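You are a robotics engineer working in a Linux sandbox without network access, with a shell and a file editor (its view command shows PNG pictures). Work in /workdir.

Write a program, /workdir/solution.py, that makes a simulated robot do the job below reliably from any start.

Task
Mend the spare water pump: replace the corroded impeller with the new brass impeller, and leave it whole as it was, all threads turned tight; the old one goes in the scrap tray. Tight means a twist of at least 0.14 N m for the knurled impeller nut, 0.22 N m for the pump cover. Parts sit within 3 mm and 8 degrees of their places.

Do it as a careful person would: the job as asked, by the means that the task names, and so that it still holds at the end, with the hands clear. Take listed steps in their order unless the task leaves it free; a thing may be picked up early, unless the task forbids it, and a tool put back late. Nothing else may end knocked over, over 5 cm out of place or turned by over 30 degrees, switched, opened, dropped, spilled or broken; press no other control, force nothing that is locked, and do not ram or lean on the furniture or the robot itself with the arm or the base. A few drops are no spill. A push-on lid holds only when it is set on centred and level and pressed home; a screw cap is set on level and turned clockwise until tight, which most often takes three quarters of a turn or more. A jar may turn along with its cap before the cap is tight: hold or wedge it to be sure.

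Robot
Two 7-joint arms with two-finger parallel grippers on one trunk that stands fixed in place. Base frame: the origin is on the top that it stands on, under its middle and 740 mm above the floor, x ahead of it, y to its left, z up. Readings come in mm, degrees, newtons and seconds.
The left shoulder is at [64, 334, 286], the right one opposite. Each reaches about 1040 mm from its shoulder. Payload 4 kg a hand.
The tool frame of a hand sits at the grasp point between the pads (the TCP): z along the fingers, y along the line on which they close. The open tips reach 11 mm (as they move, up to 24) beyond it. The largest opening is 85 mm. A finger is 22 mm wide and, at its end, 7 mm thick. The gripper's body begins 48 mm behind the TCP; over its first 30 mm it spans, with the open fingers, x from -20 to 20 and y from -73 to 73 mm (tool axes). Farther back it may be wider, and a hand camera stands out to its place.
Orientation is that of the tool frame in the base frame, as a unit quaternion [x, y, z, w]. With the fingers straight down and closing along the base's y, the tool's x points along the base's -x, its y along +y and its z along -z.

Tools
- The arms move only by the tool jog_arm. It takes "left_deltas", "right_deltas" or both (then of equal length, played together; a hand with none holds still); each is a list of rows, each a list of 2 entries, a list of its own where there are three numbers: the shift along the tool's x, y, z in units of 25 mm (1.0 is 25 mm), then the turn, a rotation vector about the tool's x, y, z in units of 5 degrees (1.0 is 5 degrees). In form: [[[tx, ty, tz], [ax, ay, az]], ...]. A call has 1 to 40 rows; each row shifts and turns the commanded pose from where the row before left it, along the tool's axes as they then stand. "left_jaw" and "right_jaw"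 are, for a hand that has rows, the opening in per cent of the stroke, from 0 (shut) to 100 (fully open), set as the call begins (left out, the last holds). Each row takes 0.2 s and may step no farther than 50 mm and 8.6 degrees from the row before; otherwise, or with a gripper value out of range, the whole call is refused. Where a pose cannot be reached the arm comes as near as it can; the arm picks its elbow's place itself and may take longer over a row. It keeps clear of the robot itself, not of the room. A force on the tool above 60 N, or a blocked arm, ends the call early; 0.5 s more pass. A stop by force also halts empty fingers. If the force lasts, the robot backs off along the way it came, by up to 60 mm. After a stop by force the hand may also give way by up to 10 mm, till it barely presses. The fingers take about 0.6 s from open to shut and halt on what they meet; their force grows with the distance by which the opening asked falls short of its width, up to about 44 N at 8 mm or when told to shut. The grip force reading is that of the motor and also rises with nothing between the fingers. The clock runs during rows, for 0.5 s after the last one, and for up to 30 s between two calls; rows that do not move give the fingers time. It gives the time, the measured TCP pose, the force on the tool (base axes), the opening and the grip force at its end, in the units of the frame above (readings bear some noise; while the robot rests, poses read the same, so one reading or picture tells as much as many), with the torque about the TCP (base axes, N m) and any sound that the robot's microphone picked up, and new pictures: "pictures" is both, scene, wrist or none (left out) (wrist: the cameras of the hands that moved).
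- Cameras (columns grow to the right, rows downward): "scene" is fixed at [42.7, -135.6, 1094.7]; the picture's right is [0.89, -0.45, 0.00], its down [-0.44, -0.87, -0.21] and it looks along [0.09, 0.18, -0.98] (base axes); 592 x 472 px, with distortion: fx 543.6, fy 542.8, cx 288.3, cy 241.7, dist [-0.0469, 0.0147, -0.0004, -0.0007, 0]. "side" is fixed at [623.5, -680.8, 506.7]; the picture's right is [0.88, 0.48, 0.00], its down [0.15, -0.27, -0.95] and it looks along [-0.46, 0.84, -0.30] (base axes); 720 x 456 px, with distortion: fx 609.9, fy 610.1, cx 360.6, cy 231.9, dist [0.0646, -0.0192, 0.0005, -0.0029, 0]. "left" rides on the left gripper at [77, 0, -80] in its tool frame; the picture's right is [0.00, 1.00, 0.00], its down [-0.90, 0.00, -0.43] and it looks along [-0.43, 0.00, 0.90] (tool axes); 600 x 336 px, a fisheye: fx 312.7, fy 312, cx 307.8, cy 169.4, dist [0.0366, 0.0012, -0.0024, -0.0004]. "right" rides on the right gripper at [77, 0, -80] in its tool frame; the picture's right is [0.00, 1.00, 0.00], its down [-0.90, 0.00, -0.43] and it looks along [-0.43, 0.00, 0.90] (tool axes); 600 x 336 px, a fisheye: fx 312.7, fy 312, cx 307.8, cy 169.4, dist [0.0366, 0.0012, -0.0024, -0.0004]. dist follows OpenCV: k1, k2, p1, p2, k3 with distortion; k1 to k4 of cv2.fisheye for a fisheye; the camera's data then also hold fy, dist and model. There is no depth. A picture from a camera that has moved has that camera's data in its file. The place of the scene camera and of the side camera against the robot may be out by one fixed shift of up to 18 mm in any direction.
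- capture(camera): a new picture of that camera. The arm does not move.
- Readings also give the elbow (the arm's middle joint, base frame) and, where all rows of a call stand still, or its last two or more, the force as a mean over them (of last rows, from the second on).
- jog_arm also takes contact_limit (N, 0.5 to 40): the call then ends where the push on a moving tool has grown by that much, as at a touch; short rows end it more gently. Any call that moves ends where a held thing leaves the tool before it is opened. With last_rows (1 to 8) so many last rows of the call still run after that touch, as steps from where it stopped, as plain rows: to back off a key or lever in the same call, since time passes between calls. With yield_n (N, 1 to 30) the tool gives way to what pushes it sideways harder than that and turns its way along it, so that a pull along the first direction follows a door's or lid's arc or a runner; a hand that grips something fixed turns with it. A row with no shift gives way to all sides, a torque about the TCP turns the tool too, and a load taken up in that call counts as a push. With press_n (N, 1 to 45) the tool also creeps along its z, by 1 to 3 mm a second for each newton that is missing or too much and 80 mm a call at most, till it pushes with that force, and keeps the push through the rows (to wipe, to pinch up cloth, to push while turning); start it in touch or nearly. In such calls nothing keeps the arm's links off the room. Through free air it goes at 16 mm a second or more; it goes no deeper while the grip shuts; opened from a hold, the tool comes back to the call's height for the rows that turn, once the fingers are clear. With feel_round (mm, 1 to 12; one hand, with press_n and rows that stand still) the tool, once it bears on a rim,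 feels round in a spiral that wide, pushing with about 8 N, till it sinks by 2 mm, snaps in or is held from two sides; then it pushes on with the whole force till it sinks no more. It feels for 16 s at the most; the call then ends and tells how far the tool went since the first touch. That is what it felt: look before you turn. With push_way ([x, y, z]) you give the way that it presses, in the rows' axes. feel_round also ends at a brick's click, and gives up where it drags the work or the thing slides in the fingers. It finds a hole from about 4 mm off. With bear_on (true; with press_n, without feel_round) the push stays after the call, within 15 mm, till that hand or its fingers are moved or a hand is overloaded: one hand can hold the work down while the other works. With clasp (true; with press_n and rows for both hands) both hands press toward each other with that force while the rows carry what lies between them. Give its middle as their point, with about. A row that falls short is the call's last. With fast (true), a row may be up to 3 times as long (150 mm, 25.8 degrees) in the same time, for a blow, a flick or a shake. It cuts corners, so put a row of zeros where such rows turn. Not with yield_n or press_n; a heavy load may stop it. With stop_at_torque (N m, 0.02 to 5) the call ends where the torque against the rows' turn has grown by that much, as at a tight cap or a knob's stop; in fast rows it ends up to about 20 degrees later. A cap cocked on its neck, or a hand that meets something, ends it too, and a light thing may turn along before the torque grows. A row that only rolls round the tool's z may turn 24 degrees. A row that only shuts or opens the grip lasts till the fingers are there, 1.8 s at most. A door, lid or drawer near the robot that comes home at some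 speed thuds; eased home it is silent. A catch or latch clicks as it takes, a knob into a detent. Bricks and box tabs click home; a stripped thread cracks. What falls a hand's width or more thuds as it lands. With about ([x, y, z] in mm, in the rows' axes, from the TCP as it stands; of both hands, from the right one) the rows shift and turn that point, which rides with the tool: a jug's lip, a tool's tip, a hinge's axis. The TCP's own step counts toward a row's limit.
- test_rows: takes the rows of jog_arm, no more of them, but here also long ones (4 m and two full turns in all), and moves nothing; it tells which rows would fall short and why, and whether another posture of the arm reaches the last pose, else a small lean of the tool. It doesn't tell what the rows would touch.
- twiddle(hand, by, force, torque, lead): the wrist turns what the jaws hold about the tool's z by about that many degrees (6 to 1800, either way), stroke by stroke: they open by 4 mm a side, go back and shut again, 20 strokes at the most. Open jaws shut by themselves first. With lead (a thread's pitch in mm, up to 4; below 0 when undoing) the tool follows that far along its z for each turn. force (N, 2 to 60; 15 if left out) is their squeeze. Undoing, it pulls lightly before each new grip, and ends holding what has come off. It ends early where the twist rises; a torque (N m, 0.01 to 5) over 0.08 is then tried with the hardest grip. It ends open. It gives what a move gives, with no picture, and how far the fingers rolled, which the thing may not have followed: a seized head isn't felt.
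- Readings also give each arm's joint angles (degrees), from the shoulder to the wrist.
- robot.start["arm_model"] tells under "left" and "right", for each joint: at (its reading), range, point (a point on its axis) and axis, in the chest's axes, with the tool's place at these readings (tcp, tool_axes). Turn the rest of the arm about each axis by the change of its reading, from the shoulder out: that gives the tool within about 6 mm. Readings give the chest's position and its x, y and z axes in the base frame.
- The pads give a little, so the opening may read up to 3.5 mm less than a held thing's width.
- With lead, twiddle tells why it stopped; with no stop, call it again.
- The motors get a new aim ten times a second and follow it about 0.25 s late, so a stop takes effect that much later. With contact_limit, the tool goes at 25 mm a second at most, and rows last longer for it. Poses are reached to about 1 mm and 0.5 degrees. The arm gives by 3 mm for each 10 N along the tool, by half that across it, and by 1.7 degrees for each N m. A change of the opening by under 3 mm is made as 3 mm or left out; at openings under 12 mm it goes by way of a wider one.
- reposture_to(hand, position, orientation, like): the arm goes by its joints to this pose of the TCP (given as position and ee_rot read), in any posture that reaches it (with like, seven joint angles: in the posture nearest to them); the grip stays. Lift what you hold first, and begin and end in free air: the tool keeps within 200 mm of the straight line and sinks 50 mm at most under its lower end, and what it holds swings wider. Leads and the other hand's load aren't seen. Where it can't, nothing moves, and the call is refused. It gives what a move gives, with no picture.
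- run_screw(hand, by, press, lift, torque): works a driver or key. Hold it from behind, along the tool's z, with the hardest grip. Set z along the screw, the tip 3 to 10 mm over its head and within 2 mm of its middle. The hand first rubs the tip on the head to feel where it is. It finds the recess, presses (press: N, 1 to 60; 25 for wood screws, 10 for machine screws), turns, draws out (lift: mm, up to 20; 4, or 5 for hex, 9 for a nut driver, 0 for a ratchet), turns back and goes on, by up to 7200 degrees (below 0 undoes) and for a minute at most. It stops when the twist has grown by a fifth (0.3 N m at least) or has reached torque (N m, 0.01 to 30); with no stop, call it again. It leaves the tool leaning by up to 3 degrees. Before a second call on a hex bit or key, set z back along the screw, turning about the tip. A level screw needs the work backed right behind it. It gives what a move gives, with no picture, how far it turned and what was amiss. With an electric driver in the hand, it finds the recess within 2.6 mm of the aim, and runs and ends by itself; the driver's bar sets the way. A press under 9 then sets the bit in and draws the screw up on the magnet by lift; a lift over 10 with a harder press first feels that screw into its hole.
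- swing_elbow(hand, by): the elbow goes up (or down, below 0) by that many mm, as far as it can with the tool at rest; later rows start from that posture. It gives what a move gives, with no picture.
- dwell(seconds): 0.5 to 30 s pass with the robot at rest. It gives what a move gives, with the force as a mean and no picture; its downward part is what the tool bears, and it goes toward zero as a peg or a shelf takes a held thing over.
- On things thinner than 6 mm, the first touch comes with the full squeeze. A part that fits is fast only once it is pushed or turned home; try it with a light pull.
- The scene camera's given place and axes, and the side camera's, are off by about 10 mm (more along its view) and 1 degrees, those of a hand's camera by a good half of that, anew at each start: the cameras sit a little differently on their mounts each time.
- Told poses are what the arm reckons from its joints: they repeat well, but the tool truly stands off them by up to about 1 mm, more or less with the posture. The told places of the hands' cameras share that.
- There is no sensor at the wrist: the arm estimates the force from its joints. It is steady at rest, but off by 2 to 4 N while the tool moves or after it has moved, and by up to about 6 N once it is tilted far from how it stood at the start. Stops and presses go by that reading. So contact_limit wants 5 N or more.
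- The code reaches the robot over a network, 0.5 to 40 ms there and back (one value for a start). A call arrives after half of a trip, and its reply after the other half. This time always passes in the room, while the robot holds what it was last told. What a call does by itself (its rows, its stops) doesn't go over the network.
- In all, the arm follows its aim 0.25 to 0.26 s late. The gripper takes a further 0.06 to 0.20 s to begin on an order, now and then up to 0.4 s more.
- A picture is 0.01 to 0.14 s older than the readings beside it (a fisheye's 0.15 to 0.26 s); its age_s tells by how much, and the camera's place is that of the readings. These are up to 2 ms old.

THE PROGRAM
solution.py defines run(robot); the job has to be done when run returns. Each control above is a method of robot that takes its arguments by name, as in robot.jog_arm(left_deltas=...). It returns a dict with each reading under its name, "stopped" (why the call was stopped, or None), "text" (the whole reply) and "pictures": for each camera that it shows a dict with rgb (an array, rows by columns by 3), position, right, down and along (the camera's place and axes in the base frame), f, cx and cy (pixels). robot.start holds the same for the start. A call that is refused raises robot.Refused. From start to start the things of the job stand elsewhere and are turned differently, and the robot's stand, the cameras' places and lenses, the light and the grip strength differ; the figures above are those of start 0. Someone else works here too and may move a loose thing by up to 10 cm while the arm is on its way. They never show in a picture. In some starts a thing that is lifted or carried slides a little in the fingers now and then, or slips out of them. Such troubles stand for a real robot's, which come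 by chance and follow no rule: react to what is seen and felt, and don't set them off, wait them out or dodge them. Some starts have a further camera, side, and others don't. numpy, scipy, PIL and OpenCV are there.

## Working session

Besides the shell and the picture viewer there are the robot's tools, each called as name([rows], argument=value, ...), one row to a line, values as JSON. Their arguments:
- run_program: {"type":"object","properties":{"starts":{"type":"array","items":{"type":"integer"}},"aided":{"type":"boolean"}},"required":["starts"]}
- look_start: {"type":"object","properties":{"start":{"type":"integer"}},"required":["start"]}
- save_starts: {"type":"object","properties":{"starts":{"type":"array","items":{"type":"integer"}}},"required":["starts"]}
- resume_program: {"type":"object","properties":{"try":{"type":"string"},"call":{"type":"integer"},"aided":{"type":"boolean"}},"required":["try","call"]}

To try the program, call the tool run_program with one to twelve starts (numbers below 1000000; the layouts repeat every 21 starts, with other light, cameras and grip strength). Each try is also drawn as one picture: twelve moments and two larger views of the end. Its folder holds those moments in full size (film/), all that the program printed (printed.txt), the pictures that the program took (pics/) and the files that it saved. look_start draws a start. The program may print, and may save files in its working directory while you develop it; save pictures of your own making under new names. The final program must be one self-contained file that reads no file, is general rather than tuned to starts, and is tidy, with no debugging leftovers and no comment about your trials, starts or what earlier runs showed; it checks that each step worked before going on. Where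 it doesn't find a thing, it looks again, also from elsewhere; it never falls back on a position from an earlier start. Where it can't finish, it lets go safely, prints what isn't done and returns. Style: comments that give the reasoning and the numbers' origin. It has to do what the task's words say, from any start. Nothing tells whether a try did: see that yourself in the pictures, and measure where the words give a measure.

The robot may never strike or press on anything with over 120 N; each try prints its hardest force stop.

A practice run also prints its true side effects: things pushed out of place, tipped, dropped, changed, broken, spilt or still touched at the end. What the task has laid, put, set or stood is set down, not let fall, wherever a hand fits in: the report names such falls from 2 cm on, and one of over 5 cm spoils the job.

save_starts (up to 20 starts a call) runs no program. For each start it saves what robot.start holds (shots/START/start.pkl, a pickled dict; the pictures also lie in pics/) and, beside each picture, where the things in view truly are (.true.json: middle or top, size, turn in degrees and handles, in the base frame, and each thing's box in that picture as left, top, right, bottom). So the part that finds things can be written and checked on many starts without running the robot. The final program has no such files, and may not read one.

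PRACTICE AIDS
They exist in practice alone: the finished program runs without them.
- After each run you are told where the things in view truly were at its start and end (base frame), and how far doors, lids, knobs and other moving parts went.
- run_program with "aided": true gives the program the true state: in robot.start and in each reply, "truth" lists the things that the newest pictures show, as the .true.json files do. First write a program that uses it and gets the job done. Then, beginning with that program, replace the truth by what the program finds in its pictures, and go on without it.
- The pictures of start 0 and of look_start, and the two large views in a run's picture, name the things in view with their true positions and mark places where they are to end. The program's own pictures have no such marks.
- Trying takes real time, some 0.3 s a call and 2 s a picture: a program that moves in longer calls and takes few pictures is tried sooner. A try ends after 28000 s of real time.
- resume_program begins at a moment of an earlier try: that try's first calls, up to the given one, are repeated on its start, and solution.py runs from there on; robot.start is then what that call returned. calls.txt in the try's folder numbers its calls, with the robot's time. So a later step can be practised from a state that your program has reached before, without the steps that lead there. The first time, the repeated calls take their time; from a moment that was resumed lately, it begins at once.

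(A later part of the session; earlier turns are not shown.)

```bash
cd /workdir && cat src/job.py | sed -n 1,520p
```

```text
class Job:
    """Every trip starts and ends with the hand upright over the pump."""

    def __init__(self, robot):
        self.robot, self.arm = robot, Arm(robot)
        self.parts = self.cover, self.diffuser, self.nut, self.old, self.new = pump_parts()
        self.scene = View(robot.start["pictures"]["scene"])
        self.mount, self.shift = np.zeros(6), np.zeros(2)  # the hand camera's errors; see View
        self.right_base = np.array(robot.start["arm_model"]["right"]["point"][0][:2])
        self.axis = self.tray = None  # where the pump's axis and the tray's middle are
        self.table = None
        self.yaws = None              # the ends of the hand's stroke over the pump
        self.home = None              # readings from high over the pump, in the middle of that stroke
        self.before = []              # views from all round the pump, before anything was moved
        self.grips = []               # (closing direction, TCP) while the fingers were on the pump
        self.way = []                 # the poses that led away from the pump
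        self.twist = 0                # by how much the hand's yaw is past that of the part it holds
        self.misses = []              # poses at which the part of this step was looked for or gripped in vain
        self.shut = []                # poses that the arm set out for and did not get to

    # ----- getting about

    def fold_right_arm(self):
        """Shoulder to wrist joint angles that stand the right arm over its own base, inside the table's
        outline and clear of the left arm's reach. The upper arm is stood up first, so that the swing
        stays over the base; the left hand moves in before the right forearm takes its place."""
        swing, *_, roll = self.arm.read["right_joint angles"]
        self.arm.reposture("right", [swing, 0, swing - 8, 88, 0, 92, roll])
        self.arm.reposture("right", [-20, 0, -20, 88, 0, 92, roll])
        self.arm.move([250, -50, 400], -90)
        self.arm.reposture("right", [-73, 20, -108, 80, 0, 45, roll])

    def over_pump(self, z, yaw=None):
        self.arm.move([*self.axis, z], yaw, 0)

    def pump_yaw(self, yaw, period):
        """Of the yaws that repeat this one, that nearest to the middle of the hand's stroke over the pump."""
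        middle = np.mean(self.yaws)
        return middle + wrap(yaw - middle, period)

    def yaws_at(self, xy, yaw, step=45):
        """The yaws within the wrist's range over xy that are some steps from this one."""
        return yaw + step * round((self.arm.straight_yaw(xy) - yaw) / step) + np.arange(-180, 181, step)

    def straighten(self):
        """The arm picks its own posture, and may come back to the pump with its wrist flipped or its elbow
        sunk, so that it cannot turn a full stroke. Flipping it back swings the hand wide, so it is done high up."""
        if not self.home:  # the pump has not been found yet
            return
        arm, pose, joints = self.arm, self.arm.pose, self.home["left_joint angles"]

        def flipped():
            return arm.joints[5] * joints[5] < 0

        if flipped():
            for yaw in np.linspace(*self.yaws, 5):
                if flipped() and arm.reaches((np.r_[self.axis, SURVEY], yaw, 0)):
                    self.over_pump(SURVEY, yaw)
                    with suppress(self.robot.Refused):  # from some yaws it finds no way
                        arm.reposture("left", joints, (arm.place, arm.axes))
                        arm.take_measured()
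            arm.move(*pose)
        if arm.read["left_elbow"][2] < self.home["left_elbow"][2] - 40:
            arm.read = self.robot.swing_elbow(hand="left", by=200)

    def follow(self, way):
        self.way = (self.way or [self.arm.pose]) + way
        self.arm.travel(way)

    def set_out(self, route):
        """Changes over to a route, where the two part. The turn over the pump that a route begins with
        is not undone on the way back."""
        shared = sum(one is other for one, other in zip(self.way, route))
        self.leave(max(shared - 1, 0))
        self.way = route
        wary = dict(contact_limit=12) if self.misses and not self.arm.load else {}  # see `margin`
        self.arm.travel(route[shared:] if shared else [(route[0][0], self.arm.yaw, 0), *route], **wary)

    def leave(self, until=0):
        """Goes back the way it came, from the leg of it that the hand is on."""
        if self.way:
            places = np.array([place for place, _, _ in self.way])
            off = np.linalg.norm(places - self.arm.place, axis=1)
            detours = off[:-1] + off[1:] - np.linalg.norm(np.diff(places, axis=0), axis=1)
            leg = max(np.argmax(detours < detours.min() + 1), until)
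            self.arm.travel(self.way[until:leg + 1][::-1])
            self.way = []
            if not until:
                self.straighten()

    def get_back(self):
        """Returns to the pump. The arm may have come by a posture in which the way back is shut;
        then the hand steps aside and goes up from there."""
        try:
            self.leave()
        except Blocked:
            if not self.way:
                raise
            self.arm.travel(self.way_out())
            self.way = []
            self.straighten()

    def way_out(self):
        arm, hub = self.arm, self.way[0]
        things, hold = self.things(), arm.load or Hold.on(self.diffuser)  # if empty, fingers half open
        clear = np.r_[arm.aim[:2], max(arm.aim[2], LOW)]
        for turn, step, angle in product((0, 45, -45, 90, -90), (0, 50, 100), range(0, 360, 45)):
            aside, yaw = clear + np.r_[step * bearing(angle), 0], arm.yaw + turn
            way = [(clear, arm.yaw, 0), (aside, yaw, 0), (np.r_[aside[:2], max(hub[0][2], HIGH)], yaw, 0), hub]
            if clearance(hold.balls(way[1]), things) > 0 and arm.reaches(*way):
                return way
        raise Trouble("the arm finds no way back to the pump")

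    # ----- planning

    def things(self, but=None):
        """What stands on the table, as upright cylinders (place, radius, bottom, top)."""
        things = [(self.axis, PUMP_RADIUS, 0, 150),
                  (self.axis, 76, 58, 150),   # the ring that its terminal box and outlet stand in
                  (self.axis, 48, 150, 198),  # its cover
                  (self.tray, 60, 0, TRAY_RIM)]
        things += [(part.place, part.radius, 0, part.ground + (2 * part.radius if part.tilted else part.top))
                   for part in self.parts if not part.in_pump and part is not but]
        return [thing for thing in things if thing[0] is not None]

    def obstacles(self, part, xy):
        """The same, without a part at xy and what it lies in or on."""
        in_tray, in_head = apart(xy, self.tray) < TRAY_INSIDE, apart(xy, self.axis) < 50
        return [thing for thing in self.things(but=part)
                if not (in_tray and thing[0] is self.tray or in_head and thing[0] is self.axis)]

    def missed(self, xy, reach=30):
        return sum(apart(place, xy) < reach for place, _, _ in self.misses)

    def margin(self, xy):
        """The balls and cylinders are drawn wide. After a miss they may overlap, and the hand feels its way."""
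        return -10 if self.missed(xy) and not self.arm.load else 2

    def approaches(self, choices, xy, ground, chosen):
        """For those (hold, yaw, lean) that leave the hand room at xy, the best first: the hold, the yaw for
        leaving the pump, and the poses of its approach. Costs are in mm of room given up."""
        arm, found = self.arm, []
        things, known = self.obstacles(choices[0][0].part, xy), self.table.known(self.things())
        for hold, yaw, lean in choices:
            low, near, rest = hold.approach(xy + hold.tipping(yaw, lean) * (hold is arm.load), ground, yaw, lean)
            gap = clearance(hold.sweep([low, rest], hold is arm.load), things)
            wrist, camera = hold.balls(rest)[-3:-1]
            # A part that slips from a height fares badly, so the crossing is kept short: as much of
            # the turn as can be is made over the pump's middle, where it would only drop back.
            start = np.clip(yaw, *self.yaws)
            cost = abs(yaw - start) / 3 + abs(start - arm.yaw) / 15 - min(gap, 20)
            cost -= 15 * (known(wrist) + known(camera))
            cost += 40 * sum(apart(at, rest[0]) < 30 and abs(wrap(yaw - was, 180)) < 20 for at, was, _ in self.misses)
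            shut = any(apart(at, near[0]) < 50 and abs(yaw - was) < 30 for at, was, _ in self.shut)
            if gap > self.margin(xy) and not shut and (known(camera) or not chosen):
                found.append((cost, (hold, start, low, near, backed(rest, -5))))
        return [approach for _, approach in sorted(found, key=FIRST)]

    def crossing(self, hold, goal):
        """The places to go by from over the pump to a goal, so as to keep wide of the right arm's base. It is 60
        in radius, and the hand itself gets by at 130 in some postures only."""
        def wide(xy, by):
            return base + (xy - base) * max(by / apart(xy, base), 1)

        base, gap = self.right_base, max(135, 60 + hold.overhang)
        hub = wide(self.axis, gap)
        way = goal[:2] - hub
        share = (base - hub) @ way / (way @ way + 1e-9)
        nearest = hub + share * way
        bend = [np.r_[wide(nearest, gap + 20), goal[2]]] if 0 < share < 1 and apart(nearest, base) < gap else []
        return [np.r_[hub, hold.carry], *bend]

    def routes(self, choices, xy, ground, chosen=False):
        """Ways from over the pump to the standoff from a part that rests at xy, each with its hold, for these
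        (hold, yaw, lean), the best first. Where the place was `chosen`, not given, the way has to be a
        direct one, and the camera too has to be over known ground."""
        arm, approaches = self.arm, self.approaches(choices, xy, ground, chosen)
        things, known = self.obstacles(choices[0][0].part, xy), self.table.known(self.things())

        def free(hold, way):  # a part that is fetched comes back this way; it needs no more room than it starts with
            needed = min(self.margin(xy), clearance(hold.balls(way[-1]), things) - 1)
            return (clearance(hold.sweep(way, hold is arm.load), things) > self.margin(xy)
                    and clearance(hold.sweep(way[-2:], True), things) > needed)

        for hold, _, low, near, beyond in approaches:
            if self.way and hold is arm.load:  # on the table already: stay low
                way = [self.way[-2], low]
                if free(hold, way) and known(np.linspace(way[0][0], low[0], 7)[1:]):
                    if arm.reaches(*way, beyond, *way[::-1]):
                        yield self.way[:-1] + [low, near], hold
        # The right forearm overhangs a part of the table. The hand gets under it from a place beside it.
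        sides = [xy + radius * bearing(angle) for radius in (120, 180) for angle in range(0, 360, 30) if not chosen]
        for side in [None, *sorted(filter(known, sides), key=lambda side: apart(side, self.axis) + apart(side, xy))]:
            for hold, start, low, near, beyond in approaches:
                top = max(hold.carry, low[0][2])
                places = [np.r_[low[0][:2], top]] if side is None else [np.r_[side, top], np.r_[side, low[0][2]]]
                way = [(place, start, 0) for place in self.crossing(hold, places[0])]
                way += [*[(place, *low[1:]) for place in places], low]
                back = self.way[::-1] or [(way[0][0], arm.yaw, 0)]
                if free(hold, way[1:]) and arm.reaches(*back, *way, beyond, *way[::-1]):
                    yield way + [near], hold

    def route(self, *arguments):
        return next(self.routes(*arguments), None)

    def route_to(self, part):
        """A route for taking a part as it lies, from as nearly over its top as the hand gets. As a last
        resort the hand lies almost flat, camera up, to reach in between the pump and the robot."""
        def awkwardness(choice):
            hold, _, lean = choice
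            return abs(lean) > LEAN, hold.askew, abs(lean if hold.askew else hold.slant)

        choices = [(Hold.on(part, part.axis, yaw, lean), yaw, lean)
                   for yaw in self.yaws_at(part.place, part.yaw) for lean in (0, 20, -20, LEAN, -LEAN, -62)]
        choices = sorted(filter(FIRST, choices), key=awkwardness)
        routes = (self.route(list(alike), part.place, part.ground) for _, alike in groupby(choices, awkwardness))
        return next(filter(None, routes), None)

    def route_round(self, part):
        """A route for taking a part from straight above, by whatever of it the fingers get round. For the
        nut in the pump's head they close along the wall, and keep 4 nearer to the shaft so as to pass it."""
        outward, cramped = heading(part.place - self.axis), part is self.nut and part.ground > HEAD
        width = min(2 * part.radius, 71)  # the widest that leaves the open fingers their room
        hold = Hold(part, np.array([0, 0, pads(width)]), np.array([0, 1, 0]), width, room=2.5 if cramped else 7)
        yaws = [yaw for yaw in self.yaws_at(part.place, outward) if not cramped or abs(wrap(yaw - outward, 180)) < 1]
        xy, ground = part.place - 4 * cramped * bearing(outward), part.ground + part.height(part.axis) - part.radius
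        return self.route([(hold, yaw, 0) for yaw in yaws], xy, ground)

    def route_to_disc(self, part):
        """A route for pinching the disc of a part that stands on edge in the pump's head, where the wall keeps
        the fingers from its hub. The tips go 12 down the disc, which is 8 thick, and stay just over hub and shaft."""
        disc, rim, _, top = part.body
        level, upward = np.r_[bearing(heading(part.axis)), 0], UP - part.axis[2] * part.axis
        pinch = np.r_[part.place, part.ground + part.height(part.axis)] + (rim - top) / 2 * part.axis
        pinch += (disc - 5) * upward / np.linalg.norm(upward)
        offset = (top - rim) / 2 * level - (disc - 5) * UP  # to its middle, once the pads have stood it straight
        choices = [(Hold(part, [0, 0, pads(8)] + offset @ tool_axes(yaw), level @ tool_axes(yaw), 8, room=6), yaw, 0)
                   for yaw in self.yaws_at(part.place, heading(level)) if abs(wrap(yaw - heading(level), 180)) > 89]
        return self.route(choices, (pinch + offset)[:2], (pinch + offset)[2] - disc)

    # ----- finding the pump

    def look(self):
        self.arm.settle()  # a picture is up to 0.26 s old, and the arm settles 0.25 s late
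        view = View(self.robot.capture(camera="left")["pictures"]["left"], self.mount, self.shift)
        for side in (-1, 1):  # their grey edges could pass for the nut's
            view.hide(self.arm.finger(side))
        if self.table:
            self.table.add(view)
        return view

    def survey(self, stops, z):
        """Views from over these (place, yaw). The hand keeps within 300 of the trunk, where the room is
< truncated lines 254-259 >
...m.reaches(*way)), None)
            if way:
                with suppress(Blocked):
                    self.follow(way)
                    yield self.look()
                self.get_back()

    def find_pump(self):
        """Looks where the scene camera has the cover, and then from a ring round the trunk. Each place is
        looked at from three sides, for glare can wash the cover out from one, and the camera's errors cancel."""
        cover, found = self.cover, []
        places = [xy for _, xy in sightings(self.scene, cover, (0, 0), cover.seat, 330)[:2]]
        places += [220 * bearing(angle) for angle in (-20, -60, 20, -100, -140)]
        stops = [(xy, self.arm.straight_yaw(xy) + turn) for xy in places for turn in (0, 120, -120)]
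        for view in self.survey(stops, 400):
            for sighting in sightings(view, cover, self.arm.aim[:2], cover.seat, 200)[:2]:
                found.append(sighting)
                fits, alike = zip(*[(fit, xy) for fit, xy in found if apart(xy, sighting[1]) < 30])
                # Other things fit by up to 0.45, so two views of one of those are not enough.
                if len(fits) > 1 and sum(fits) > 0.9 and self.sight_pump(np.mean(alike, axis=0)):
                    return
        raise Trouble("the pump is nowhere to be seen")

    def yaw_range(self, xy):
        """The yaws at which the hand can work on a pump at xy. A stretch of them should allow a quarter
        turn with some to spare; of such, that is taken which has the camera facing most nearly ahead."""
        def works(yaw):
            return self.arm.reaches(*[(np.r_[xy, z], yaw, 0) for z in (self.arm.aim[2], 155)])  # below any grip

        straight = 15 * round(self.arm.straight_yaw(xy) / 15)
        stretches = [list(yaws) for good, yaws in groupby(range(straight - 195, straight + 196, 15), works) if good]
        # At most 240 of each is used: farther round, the elbow has to swing out to help the wrist.
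        stretches = [sorted(one, key=lambda yaw: abs(yaw - straight))[:17] for one in stretches if np.ptp(one) >= 45]
        return min(((min(one), max(one)) for one in stretches),
                   key=lambda ends: (-min(np.ptp(ends), 105), abs(np.mean(ends))), default=None)

    def sight_pump(self, xy):
        """Calibrates on what looks like the cover. A picture of one, as on the leaflet, fails here,
        because it does not keep its place between the views."""
        arm, start, pictures = self.arm, self.arm.pose, []
        yaws = self.yaw_range(xy) if apart(xy, (0, 0)) < 330 else None
        if yaws is None:
            return False
        for z, share in zip((400, SURVEY, 250, 250, 250, 250, SURVEY, SURVEY), (0.5, 0, 0, 0.33, 0.67, 1, 1, 0.5)):
            pose = np.r_[xy, z], yaws[0] + share * np.ptp(yaws), 0
            if arm.reaches(pose):
                arm.move(*pose)
                pictures.append(self.look().picture)
        axis, mount, agreeing = calibrate(pictures, self.cover, xy)
        if agreeing < 5:  # four would only just fix the eight unknowns
            arm.move(*start)
            return False
        self.axis, self.mount, self.way = axis, mount, []
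        yaws = self.yaw_range(axis) or yaws
        half = np.ptp(yaws) // 45 * 45 / 2  # a stroke is a multiple of 45 long, so that each new grip meets flats
        self.yaws = np.mean(yaws) - half, np.mean(yaws) + half
        self.table = Table(axis, [(0, 0), self.right_base])
        for picture in pictures:
            self.table.add(View(picture, mount))
        self.over_pump(SURVEY, np.mean(self.yaws))
        self.home = arm.read
        self.over_pump(HIGH)
        return True

    def feel_axis(self):
        """Shut on a part of the pump, the hand is drawn onto its axis along the line of closing."""
        self.grips.append((self.arm.axes[:2, 1], self.arm.place[:2]))

    def refine_axis(self):
        """Grips at several yaws give the axis to a few tenths. The camera is out by as much elsewhere."""
        ways, places = np.array(self.grips).transpose(1, 0, 2)
        change = np.linalg.lstsq(ways, np.sum(ways * (places - self.axis), axis=1), rcond=0.2)[0]
        self.axis, self.shift = self.axis + change, self.shift + change

    def find_shaft(self):
        """Reads how the shaft's square is turned, where it shows bright in the old impeller's hub. The
        camera is brought nearly over it, so that the stud on it hides nothing."""
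        old, readings = self.old, []
        for turn in (0, 30, -30, 45, -45):
            yaw = np.mean(self.yaws) + turn
            pose = np.r_[self.axis - 60 * bearing(yaw), 205], yaw, 0
            if len(readings) < 3 and self.arm.reaches(pose):
                self.follow([pose])
                readings.append(square_yaw(self.look(), self.axis, old.seat + old.top, old.square))
                self.leave()
        total = sum(clarity * np.exp(4j * np.radians(yaw)) for yaw, clarity in readings)
        if abs(total) < 0.3:  # less than one clear reading
            raise Trouble("the square of the shaft cannot be made out")
        old.yaw = self.new.seat_yaw = np.degrees(np.angle(total)) / 4 + 22.5  # see `note`

    # ----- finding the loose things

    def tour(self, guesses):
        """Views from over these places, from halfway to them, and then from all round the pump."""
        stops = [(xy + share * (self.axis - xy), np.mean(self.yaws) + turn)
                 for xy in guesses for share, turn in ((0, 30), (0.5, -30))]
        ring = [(self.axis + 150 * bearing(60 * count), self.yaws[count % 2]) for count in range(6)]
        ring.sort(key=lambda stop: apart(stop[0], guesses[0]) if guesses else 0)
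        return self.survey(stops + ring, SURVEY)

    def map_table(self):
        self.before = list(self.tour([]))

    def search(self, name, find, guess=None):
        """Looks from one place after another until `find` sees the thing clearly, or takes the best of
        all. Gives its place and the view of it."""
        best = (0.5, None, None)
        for view in self.tour([xy for _, xy in find(self.scene)[:1]] if guess is None else [guess]):
            best = max([best] + [(fit, xy, view) for fit, xy in find(view)], key=FIRST)
            if best[0] > 0.68:  # other things on the table fit by up to 0.64
                break
        self.leave()
        if best[1] is None:
            raise Trouble(f"the {name} is nowhere to be seen")
        return best[1:]

    def find_tray(self):
        def find(view):  # the pump's board has a like outline
            return [(fit, xy) for fit, xy in match_tray(view, self.axis, 350) if apart(xy, self.axis) > 110]

        self.tray, _ = self.search("scrap tray", find, self.tray)

    def find_impeller(self):
        def find(view):  # the pump's brass fittings are within 70 of its axis
            return [(fit, xy) for fit, xy in sightings(view, self.new, self.axis, 0, 400) if apart(xy, self.axis) > 70]

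        xy, view = self.search(self.new.name, find)
        self.note(self.new, view, xy, UP, 0)
        self.table.bare |= self.table.under([(xy, self.new.radius)], 10)

    def note(self, part, view, xy, axis, ground):
        """Takes down how a part lies. Unless it is propped up, one view tells its place and turn more finely."""
        if part is self.nut and axis @ part.axis < 0:  # it looks the same from both ends
            axis = -axis
        part.place, part.axis, part.ground = xy, axis, ground
        if part.tilted:
            if not part.propped:
                axes = [Rotation.from_rotvec(np.radians(turn) * UP).apply(axis) for turn in range(-9, 10, 3)]
                _, part.place, part.axis, _ = posture([view], part, xy, 5, ground, axes)
            part.yaw = heading(part.axis)
        elif not part.propped and (axis[2] > 0 or part is self.nut):
            part.place = next((place for _, place in match(view, part.edges, xy, ground, 5)), xy)
            if part.square:  # the hub is an octagon with its corners on the square's axes
                part.yaw = square_yaw(view, part.place, ground + part.top, part.square)[0] + 22.5

    def spot(self, part):
        """Looks at a part from its standoff. False if it is not there, or the other impeller is."""
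        view = self.look()
        fit, xy, axis, ground = posture([view], part, part.place, 35, part.ground, part.postures(), trust=0.06)
        twins = [other for other in self.parts if other.body == part.body and other is not part]
        seen = fit > 0.35 and not any(view.shows(twin, xy, ground + twin.top / 2) for twin in twins)
        if seen:
            self.note(part, view, xy, axis, ground)
        return seen

    def grounds(self, xy):
        """The heights that a part at xy may lie on, the likeliest first."""
        if apart(xy, self.tray) < TRAY_INSIDE:
            return [TRAY_FLOOR]
        return [BOARD_TOP / 2, 0, BOARD_TOP] if apart(xy, self.axis) < BOARD_CORNER else [0]

    def may_lean(self, part, xy):
        """Whether a part at xy can touch the tray or the pump's board."""
        return min(apart(xy, self.tray) - TRAY_CORNER, apart(xy, self.axis) - BOARD_CORNER) < part.radius

    def lead(self, views, part, xy, reach, ground, propped=False):
        """A lead on a lost part, as `posture` gives it. A wrong one fits by up to 0.5, so what speaks against it
        is taken off: the table was not seen bare there, something fitted as well before, another part lies there."""
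        fit, xy, axis, _ = posture(views, part, xy, reach, ground, part.postures(propped))
        if fit > 0.3 and not self.table.bare[self.table.cell(xy)]:
            before = posture(self.before, part, xy, 3, ground, [axis])[0]
            fit -= (0.05 if self.may_lean(part, xy) else 0.15) + max(before - 0.2, 0)
        others = [(other.place, other.radius) for other in self.parts if not other.in_pump and other is not part]
        taken = any(apart(xy, place) < radius for place, radius in others + [(self.axis, PUMP_RADIUS)])
        return fit - 0.05 * propped - taken, xy, axis, ground  # of so many more tilts, one fits a little better

    def find_part(self, part, *given):
        """Finds a part on the table, however it lies, unless a given lead is better. Each view is searched
        on its own, and the best leads are then judged by all views."""
        def merit(lead):  # a miss there costs as much as being 500 from where the part was last
            return lead[0] - 0.1 * self.missed(lead[1]) - 0.0002 * apart(lead[1], part.place)

        views, leads, found = [], [], []
        for view in self.tour([part.place]):
            views.append(view)
            leads += [self.lead([view], part, xy, 20, self.grounds(xy)[0])
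                      for xy in self.table.suspects(view, part) if apart(xy, self.axis) < 380]
            leads = sorted(leads, key=merit)[-8:]
            found = [self.lead(views, part, xy, 10, ground) for _, xy, _, _ in leads for ground in self.grounds(xy)]
            found.sort(key=merit)
            found += [self.lead(views, part, xy, 10, ground, propped=True)
                      for _, xy, _, ground in found[-3:] if self.may_lean(part, xy) and part is not self.nut]
            found += given
            if len(views) > 1 and any(merit(lead) > 0.65 for lead in found):
                self.leave()
                break
        best = max((lead for lead in found if lead[0] > 0.3), key=merit, default=None)
        if not best or merit(best) < 0.2 or len(self.misses) > TRIES:
            raise Trouble(f"the {part.name} is nowhere to be seen")
        self.note(part, min(views, key=lambda view: apart(view.place, best[1])), *best[1:])

    def recover(self, part):
        """Finds a part that has slipped, been missed or been moved. It may have dropped back into the pump."""
        self.over_pump(HIGH)
        self.arm.open(85)
        views = []
        for yaw in np.linspace(*self.yaws, 3):
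            self.over_pump(HIGH + 15, yaw)
            views.append(self.look())
        # A part on its seat fits by 0.7 or more, the head without it by 0.5 at most.
        part.in_pump = fit_on_seat(views, part, self.axis) > 0.58 and self.missed(self.axis, 8) < 2
        if not part.in_pump:
            fit, *lie = posture_in_head(views, part, self.axis)
            self.find_part(part, (fit + 0.2 * part.vanes, *lie))  # vanes blur the outline by that much

    # ----- taking and laying

    def grasp(self, hold, depth):
        """Goes so far along the fingers, and shuts them. If their tips land, the part stands higher than thought."""
        arm, part = self.arm, hold.part
        if arm.slide(depth * arm.aim_axes[:, 2]):
            arm.travel([backed(arm.pose, 2 + tips(hold.width) - tips(hold.jaw))])
        arm.grip(hold)
        part.laid = False
        part.yaw += wrap(arm.yaw - part.yaw, 45)  # the pads turn it until they lie on its flats
        self.twist = arm.yaw - part.yaw

    def pick(self, part):
        """Takes a part from where it lies. It is looked at from close by first, since it may have been
        moved. If look after look shows it lying differently, it is in none of its usual postures."""
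        arm, doubts = self.arm, 0
        while not part.propped and doubts + self.missed(part.place) < 4:
            way, hold = self.route_to(part) or (None, None)
            seen, place, axis = False, part.place, part.axis
            if way:
                arm.open(hold.jaw)
                self.set_out(way)
                seen = self.spot(part)
                turn = wrap(part.yaw - arm.yaw, 45)
                # The route holds for a small change only.
                as_thought = apart(part.place, place) < 8 and part.axis @ axis > 0.95
                if seen and as_thought and abs(turn) < (20 if part.tilted else 8):
                    arm.travel([backed(hold.pose(part.place, part.ground, arm.yaw + turn, arm.lean), part.standoff)])
                    return self.grasp(hold, part.standoff)
                self.leave()
            doubts = doubts + 1 if seen else 0
            if not seen:
                self.misses.append((place, arm.yaw, 0))
                self.recover(part)
                if part.in_pump:
                    return self.take_out(part)
        return self.fish(part)

    def fish(self, part):
        """Takes a part that lies propped up. One more view would not tell its tilt, so a light pull is the check."""
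        arm, routes = self.arm, [self.route_round, self.route_to]
        if part.propped and part is not self.nut and self.missed(part.place) < 3:
            on_edge = part.ground > HEAD and abs(part.axis[2]) < 0.4 and part is not self.cover
            routes = [self.route_to_disc if on_edge else self.route_to, self.route_round]
        way, hold = next(filter(None, (route(part) for route in routes)), (None, None))
        if not way:
            raise Trouble(f"the hand cannot get at the {part.name}")
```

```bash
cd /workdir && sed -n 520,790p src/job.py; echo ------; sed -n 250,262p src/job.py
```

```text
            raise Trouble(f"the hand cannot get at the {part.name}")
        arm.open(hold.jaw)
        self.set_out(way)
        arm.settle()
        arm.travel(way[-1:])
        self.grasp(hold, part.standoff)
        if arm.slide(20 * UP, force=PULL):
            arm.load = None
            raise Slip(f"the fingers caught something other than the {part.name}")

    def take_out(self, part):
        """Takes a part off the pump, unscrewing it if need be."""
        arm, hold = self.arm, Hold.on(part)
        arm.open(hold.jaw)
        self.over_pump(HIGH, self.yaws[0] if part.turns else self.pump_yaw(part.yaw, 45))
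        arm.settle()
        foot = part.seat + part.loose * part.turns * part.pitch
        self.over_pump(foot + part.top + tips(0) + 12)
        self.grasp(hold, arm.aim[2] - foot - part.grip)
        if part.turns:
            self.unscrew(part)
        elif part is self.diffuser:
            part.seat_yaw = part.yaw
        if arm.slide_to(hold.carry - 12, step=5, force=PULL):
            arm.load = None
            raise Slip("what the fingers hold is stuck on the pump")
        part.in_pump, part.place, part.axis, part.ground = False, self.axis, UP, 0

    def take(self, part):
        if part.in_pump:
            self.take_out(part)
        elif not self.arm.load:
            self.pick(part)

    def lay(self, xy, ground, lean, chosen=False, again=False):
        """Sets the held part down there, and sees that it stays. False, and the part kept, if there is
        no way, if something is under it, or if the hand has to get at it `again` and could not."""
        arm, hold, part = self.arm, self.arm.load, self.arm.load.part
        step = 45 if hold.straight else 15  # with a lean, only few yaws may be in reach
        for way, _ in self.routes([(hold, yaw, lean) for yaw in self.yaws_at(xy, arm.yaw, step)], xy, ground, chosen):
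            if not again or self.route([hold.next_take(*way[-1][1:])], xy, ground, chosen):
                break
        else:
            return False
        self.set_out(way)
        # It may have slid in the fingers by up to 12, so from 18 up it goes straight down, so as not to skid.
        # A part that is held askew may hang lower yet.
        landed = not arm.slide(backed(way[-1], -part.standoff)[0] + 18 * UP - arm.aim) or hold.askew
        if landed:
            arm.slide(-38 * UP)
            arm.open(hold.jaw)
            part.place, part.ground, part.yaw, part.laid = xy, ground, arm.yaw - self.twist, True
            part.axis = part.settled(arm.axes @ hold.axis)
        arm.travel(way[-1:])
        if landed:
            seen = self.spot(part)
            self.leave()
            if not seen:
                self.find_part(part)
        return landed

    def lay_aside(self):
        """Lays the held part on bare table. Failing a place where it can be taken up well, any will do for now."""
        hold, part = self.arm.load, self.arm.load.part
        for lean, again in [*product(hold.leans, [True]), (0, False)]:
            for xy in islice(self.table.spots(self.things(but=part), part.radius, self.arm.place), 25):
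                if self.lay(xy, 0, lean, chosen=True, again=again):
                    return
        raise Trouble(f"there is no room to lay the {part.name}")

    def seat(self, part):
        """Lowers the held part into the pump and lets go. False, and the part kept, if it does not go in."""
        arm, hold = self.arm, self.arm.load
        rest = part.seat + part.turns * part.pitch + part.grip

        def is_in():  # a part that misses stops at least 4 too high
            return arm.place[2] < rest + 2

        self.leave()
        arm.settle()
        self.over_pump(hold.carry - 10, arm.yaw if part.turns else self.pump_yaw(part.seat_yaw + self.twist, 90))
        arm.slide_to(rest - 7, force=10)
        felt = not is_in()
        if felt:
            arm.press([STILL] * 2, press_n=8, feel_round=4)
        if not is_in() and part.square:  # on the shaft but turned a little: rock it by 10 degrees each way
            arm.press([[[0, 0, 0], [0, 0, 0.4 * way]] for way in [1] * 5 + [-1] * 10 + [1] * 5], press_n=6)
        if part is self.nut and arm.place[2] < rest - 4:  # upside down, it passes over the thread without catching
            hold.axis = -hold.axis
        part.in_pump = is_in() and hold.straight
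        if part.in_pump:
            arm.open(hold.jaw)
        if felt:
            arm.come_free(hold.carry)
        if felt or not part.in_pump:
            self.over_pump(hold.carry)
        return part.in_pump

    # ----- threads

    def regrip(self, part, yaw, turns_off):
        """Takes a new hold on a threaded part that is so many turns from tight."""
        hold = Hold.on(part)
        self.arm.open(hold.jaw)
        self.arm.roll(yaw)
        self.over_pump(part.seat + part.grip + part.pitch * np.clip(turns_off, 0, part.turns))
        self.arm.grip(hold)

    def unscrew(self, part):
        """Strokes anticlockwise, from a grip at the stroke's start, until a light pull lifts the part.
        The arm's give takes up the rise within a stroke."""
        arm, (low, high) = self.arm, self.yaws
        turned = part.loose * part.turns
        while turned < part.turns + 3:
            self.feel_axis()
            arm.roll(high)
            self.feel_axis()
            self.refine_axis()
            turned += (high - low) / 360
            if turned > part.turns - 0.3:
                part.loose = True
                if not arm.slide(10 * UP, step=2, force=PULL):
                    self.twist = arm.yaw - part.yaw
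                    return
            self.regrip(part, low, turned)
        raise Trouble(f"the {part.name} does not come off")

    def screw_on(self, part):
        """Strokes clockwise until the part is tight. False if it never is.

        The full grip is the torque limiter: at 0.5 N m on the nut and 1 N m on the cover, well over what
        is asked, the flats begin to prise the fingers apart. The opening shows that far more surely than
        the noisy torque reading does, so both are asked for, in steps of 6 degrees near the thread's end."""
        arm, (low, high) = self.arm, self.yaws
        turned, start = 0, arm.yaw  # the first grip is on the flats that it was brought by
        while turned < part.turns + 2:
            self.regrip(part, start, part.turns - turned)
            arm.move(arm.aim - (0.5 + part.pitch * (start - low) / 360) * UP)  # a light push all through the stroke
            arm.roll(max(start - 360 * max(part.turns - 0.2 - turned, 0), low))
            narrowest, twist = arm.width, 0
            while arm.yaw > low + 1:
                arm.roll(max(arm.yaw - 6, low))
                narrowest, twist = min(narrowest, arm.width), max(twist, arm.read["left_ft_torque"][2])
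                if arm.width > narrowest + 0.5 and twist > 2 * part.tight:
                    print(f"The {part.name} is tight: {twist:.2f} N m.")
                    return True
            turned, start = turned + (start - low) / 360, high
        return False

    def stands_home(self, part):
        """Feels the height of a part's top with the shut fingertips: a cocked one jams tight too high."""
        arm, top = self.arm, part.seat + part.top + tips(0)
        arm.open(arm.load.jaw)
        self.over_pump(top + 10)
        arm.open(0)
        home = arm.slide_to(top - 6, step=2) and arm.place[2] < top + 2
        self.over_pump(top + 10)
        return home

    # ----- the steps

    def put_aside(self, part):
        """Done once the part has been set down on the table. One that fell there is taken up again, for
        what was made out from afar may be something else, and the part still in the pump's head."""
        if part.laid and not (part.ground or part.propped):
            return True
        self.take(part)
        self.lay_aside()
        return False

    def scrap(self, part):
        """Done once the part has been set down and seen within the tray, whose sides are 47 from its middle."""
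        self.find_tray()
        if part.laid and apart(part.place, self.tray) < 35:
            return True
        self.take(part)
        if not any(self.lay(self.tray, TRAY_FLOOR, lean) for lean in self.arm.load.leans):
            self.lay_aside()
        return False

    def check_scrap(self):
        self.misses = []
        self.find_part(self.old)
        self.persist(self.scrap, self.old)

    def refit(self, part):
        """Done once the part has gone down to its seat and, if it has a thread, is tight."""
        self.take(part)
        if part.propped or not self.arm.load.straight or not self.seat(part):  # a new, straight grip is needed
            self.lay_aside()
            return False
        home = not part.turns or (self.screw_on(part) and self.stands_home(part))
        self.arm.open(Hold.on(part).jaw)
        self.over_pump(HIGH)
        return home

    def persist(self, attempt, part):
        """Makes an attempt until it says that it is done."""
        arm, lost, self.misses = self.arm, False, []
        for _ in range(TRIES):
            try:
                self.get_back()
                if lost:
                    self.recover(part)
                    lost = False
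                if attempt(part):
                    return
            except Slip as slip:
                print(f"Looking again: {slip}.")
                arm.take_measured()
                if not arm.load:
                    self.misses.append(arm.pose)
                arm.open(arm.width + 2 * Hold.room)
                part.place, part.in_pump, lost = arm.place[:2], False, True
            except Blocked as block:
                print(f"Trying another way: {block}.")
                self.shut += self.way[-1:]
        raise Trouble(f"{TRIES} tries with the {part.name} have failed")

    def steps(self):
        """As (name, method, its arguments)."""
        return [
            ("fold the right arm away", self.fold_right_arm),
            ("find the pump", self.find_pump),
            ("look round the table", self.map_table),
            ("find the scrap tray", self.find_tray),
            ("find the brass impeller", self.find_impeller),
            ("unscrew the cover", self.persist, self.put_aside, self.cover),
            ("lift out the diffuser ring", self.persist, self.put_aside, self.diffuser),
            ("unscrew the nut", self.persist, self.put_aside, self.nut),
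            ("find the shaft", self.find_shaft),
            ("put the corroded impeller in the scrap tray", self.persist, self.scrap, self.old),
            ("fit the brass impeller", self.persist, self.refit, self.new),
            ("screw the nut tight", self.persist, self.refit, self.nut),
            ("put the diffuser ring back", self.persist, self.refit, self.diffuser),
            ("screw the cover tight", self.persist, self.refit, self.cover),
            ("see that the corroded impeller is still in the tray", self.check_scrap),
            ("lift the hand clear", self.over_pump, SURVEY)]

    def let_go(self):
        """Sets down what is held on whatever is under it, and goes up."""
        arm = self.arm
        arm.take_measured()
        if arm.load:
            arm.slide_to(0)
            arm.open(arm.load.jaw)
        self.get_back()
        arm.slide_to(max(arm.aim[2], SURVEY))


def run(robot):
    job = Job(robot)
    steps = job.steps()
    for done, (_, step, *arguments) in enumerate(steps):
        try:
            step(*arguments)
        except (Trouble, robot.Refused) as trouble:
            print(f"Stopped: {trouble}. Not done: {'; '.join(name for name, *_ in steps[done:])}.")
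            try:
                job.let_go()
            except (Trouble, robot.Refused) as further:
                print(f"The hand could not be cleared: {further}.")
            return
    print("The pump is mended.")
------
        return view

    def survey(self, stops, z):
        """Views from over these (place, yaw). The hand keeps within 300 of the trunk, where the room is
        free at this height, and turns so that it gets there."""
        arm = self.arm
        for xy, yaw in stops:
            place = np.r_[xy * min(1, 300 / apart(xy, (0, 0))), z]
            ways = ([(np.r_[arm.aim[:2], z], arm.yaw, 0), (place, yaw + turn, 0)] for turn in (0, 45, -45, 90, -90))
            way = next((way for way in ways if arm.reaches(*way)), None)
            if way:
                with suppress(Blocked):
                    self.follow(way)
```

```bash
cd /workdir && cat src/head.py
```

```text
"""Mends the spare water pump: the corroded impeller comes out and the brass one goes in.

The pump comes apart from the top: screw cover, diffuser ring, knurled nut, impeller. The left arm
does all the work and lays the parts on bare table; the right arm is folded out of its way. Parts
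are found by their outlines in the left hand's camera, which is first calibrated on the cover.
A part that slips or is moved is looked for, taken as it lies, and stood upright again.

Lengths are in mm and angles in degrees, in the base frame, whose z = 0 is the table top. A pose of
the hand is (place of the TCP, yaw, lean): yaw is the bearing of its camera side, counted on past
a full turn, and lean tips its body toward that side. A fit tells how well the edges in a picture
follow an outline: it is 1 if they do all along it, and about 0 by chance.

The sizes of the pump, its parts and the tray were measured with the jaws, by touch and in pictures.
"""
from contextlib import suppress
from dataclasses import dataclass, field
from itertools import groupby, islice, product
from operator import itemgetter
from typing import Callable

import cv2
import numpy as np
from scipy import ndimage
from scipy.optimize import least_squares
from scipy.spatial.transform import Rotation

PUMP_RADIUS = 53
HEAD = 120          # what is higher than this lies in or on the pump's head, whose floor is at 128 and rim at 152
BOARD_TOP = 14      # the pump stands on a square board
BOARD_CORNER = 102  # from its middle
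TRAY_SIZE = 118, 98
TRAY_CORNER = 77    # from its middle
TRAY_INSIDE = 55    # a part whose middle is nearer than this to the tray's lies in it
TRAY_RIM, TRAY_FLOOR = 22, 4

HIGH = 240          # TCP height at which the fingers clear the closed pump (198) by 18
LOW = 125           # the same over the table: the cover (58) and a part hanging under the TCP (49)
SURVEY = 330        # from here the camera takes in some 400 to each side, at about 1.3 mm a pixel
LEAN = 38           # any more, and the camera would touch the table
TOPPLE = 71         # let go at up to this tilt, a part falls on its foot: its weight lies a third of the way up
PULL = 14           # N: lifts a loose part, though the cover weighs 3.4 and the reading may be off by 4
TRIES = 12          # for each step; standing a part up again takes up to four

STILL = [[0, 0, 0], [0, 0, 0]]
LEVEL, UP = np.eye(3)[:2], np.eye(3)[2]
FIRST = itemgetter(0)


class Trouble(Exception):
    """The step cannot be done."""


class Slip(Trouble):
    """The part is not in the fingers."""


class Blocked(Trouble):
    """The arm did not get where it was sent."""


def wrap(angle, period=360.0):
    return (angle + period / 2) % period - period / 2


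def bearing(angle):
    return np.array([np.cos(np.radians(angle)), np.sin(np.radians(angle))])


def heading(way):
    return np.degrees(np.arctan2(way[1], way[0]))


def apart(a, b):
    """Distance in the plane of the table."""
    return np.linalg.norm(np.asarray(a)[..., :2] - np.asarray(b)[..., :2], axis=-1)


# ------------------------------------------------------------------------------------------------------- the parts

@dataclass(eq=False)
class Part:
    """A part of the pump: how it is made, and how it is believed to lie. Heights are over its foot."""
    name: str
    body: tuple               # a disc and a hub on it: radius and height of the one, radius and top of the other
    edges: list               # round edges seen from above, as (radius, height); the first lies in the top face
    under: list               # the same from below
    colour: Callable          # tests the logs of its red, green and blue (white is 5.6)
    grip: float               # height of the TCP when it is held by its hub
    width: float              # across the flats of the hub
    rim: tuple                # the other place to hold it: height, distance from its axis, width
    seat: float               # height of its foot over the table when it is home in the pump
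    coloured: float = 0.9     # the share of its outline that passes the colour test
    turns: float = 0.0        # of its thread, from the start to tight
    pitch: float = 0.0
    tight: float = 0.0        # N m, from the task
    square: float = 0.0       # side of the square hole, if it has one
    vanes: bool = False       # they thicken its disc, so that it can stand on edge

    in_pump: bool = True
    loose: bool = False       # off its thread
    laid: bool = False        # it has been set down, and not taken up since
    place: np.ndarray = None  # of its middle, outside the pump
    ground: float = 0.0       # height of what it lies on there
    axis: np.ndarray = field(default_factory=UP.copy)  # from its foot to its top
    yaw: float = 0.0          # a yaw of the hand at which the pads meet flats; on its side, that of its axis
    seat_yaw: float = 0.0     # the same, as it has to sit in the pump

    @property
    def radius(self):
        return self.body[0]

    @property
    def top(self):
        return self.body[3]

    @property
    def tilts(self):
        """How its axis can be tilted on flat ground: on its foot, on the edges of disc and hub, on its head."""
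        disc, rim, hub, top = self.body
        return [0, 90 + np.degrees(np.arctan2(disc - hub, top - rim)), 180] + [90] * self.vanes

    @property
    def tilted(self):
        return abs(self.axis[2]) < 0.99

    @property
    def propped(self):
        """It leans on something, or lies in the pump's head."""
        return self.ground > HEAD or np.abs(bearing(self.tilts)[0] - self.axis[2]).min() > 0.01

    @property
    def standoff(self):
        """From so far back along the fingers, they are clear of it however it lies, and it is in full view."""
        return self.radius + 25

    def height(self, axis):
        """How high its middle is over the ground when its axis points that way."""
        disc, rim, hub, top = self.body
        return max(radius * np.hypot(*axis[:2]) + (top / 2 - height) * axis[2]
                   for radius, height in ((disc, 0), (disc, rim), (hub, top)))

    def postures(self, propped=False):
        """The ways its axis can point, some 15 degrees apart."""
        tilts = range(0, 181, 15) if propped else self.tilts
        return [np.r_[side * bearing(angle), up] for up, side in map(bearing, tilts)
                for angle in np.linspace(0, 360, 1 + round(23 * side), endpoint=False)]

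    def settled(self, axis):
        """How its axis comes to rest from there."""
        return max(self.postures(), key=axis.dot)


# A difference of two logs is a ratio of colours, so these tests hold in bright and dim light alike.
# Their bounds leave room for a camera's colour cast.
def is_blue(r, g, b):
    return b > r + 0.05  # however pale under glare


def is_grey(r, g, b):
    return (abs(r - b) < 0.35) & (abs(g - r + 0.05) < 0.17)


def is_black(r, g, b):
    return is_grey(r, g, b) & (g < 4.7)


def is_steel(r, g, b):
    return is_grey(r, g, b) & (g > 3.6)


def is_verdigris(r, g, b):
    return (g > r + 0.05) & (g > b) & (g < 5.3)


def is_brass(r, g, b):
    return (r > g - 0.08) & (g > b + 0.4) | (g > 5.3)  # yellower than wood, or white with glare


def pump_parts():
    """Each grip leaves the fingertips 2 or 3 over whatever lies under the gripped step."""
    impeller = dict(body=(26, 6, 12, 24), edges=[(5.7, 24), (26, 2)], under=[(26, 0), (5.7, 0)],
                    grip=35.5, width=22.3, rim=(3, 0, 52), seat=128, square=11, vanes=True)
    return (
        Part("pump cover", body=(47.5, 20, 20, 58), edges=[(8.5, 58), (20, 57), (47.5, 20)],
             under=[(47.5, 0), (22, 17)], colour=is_blue, grip=49, width=54.7, rim=(4, 45.5, 4), seat=140,
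             turns=2, pitch=2.2, tight=0.22),
        Part("diffuser ring", body=(35, 6, 21, 30), edges=[(15, 30), (21, 30), (35, 2)],
             under=[(35, 0), (15, 0)], colour=is_black, grip=36, width=41.9, rim=(3, 0, 70), seat=140),
        Part("impeller nut", body=(11, 0, 11, 14), edges=[(11, 14), (3, 14)],
             under=[(11, 0), (3, 0)], colour=is_steel, grip=26.5, width=20.5, rim=(7, 0, 20.5), seat=152,
             coloured=0.6, turns=6.5, pitch=1.0, tight=0.14),
        Part("corroded impeller", colour=is_verdigris, coloured=0.8, **impeller),  # the rest is rust
        Part("brass impeller", colour=is_brass, in_pump=False, **impeller))


# ---------------------------------------------------------------------------------------------------------- seeing
```

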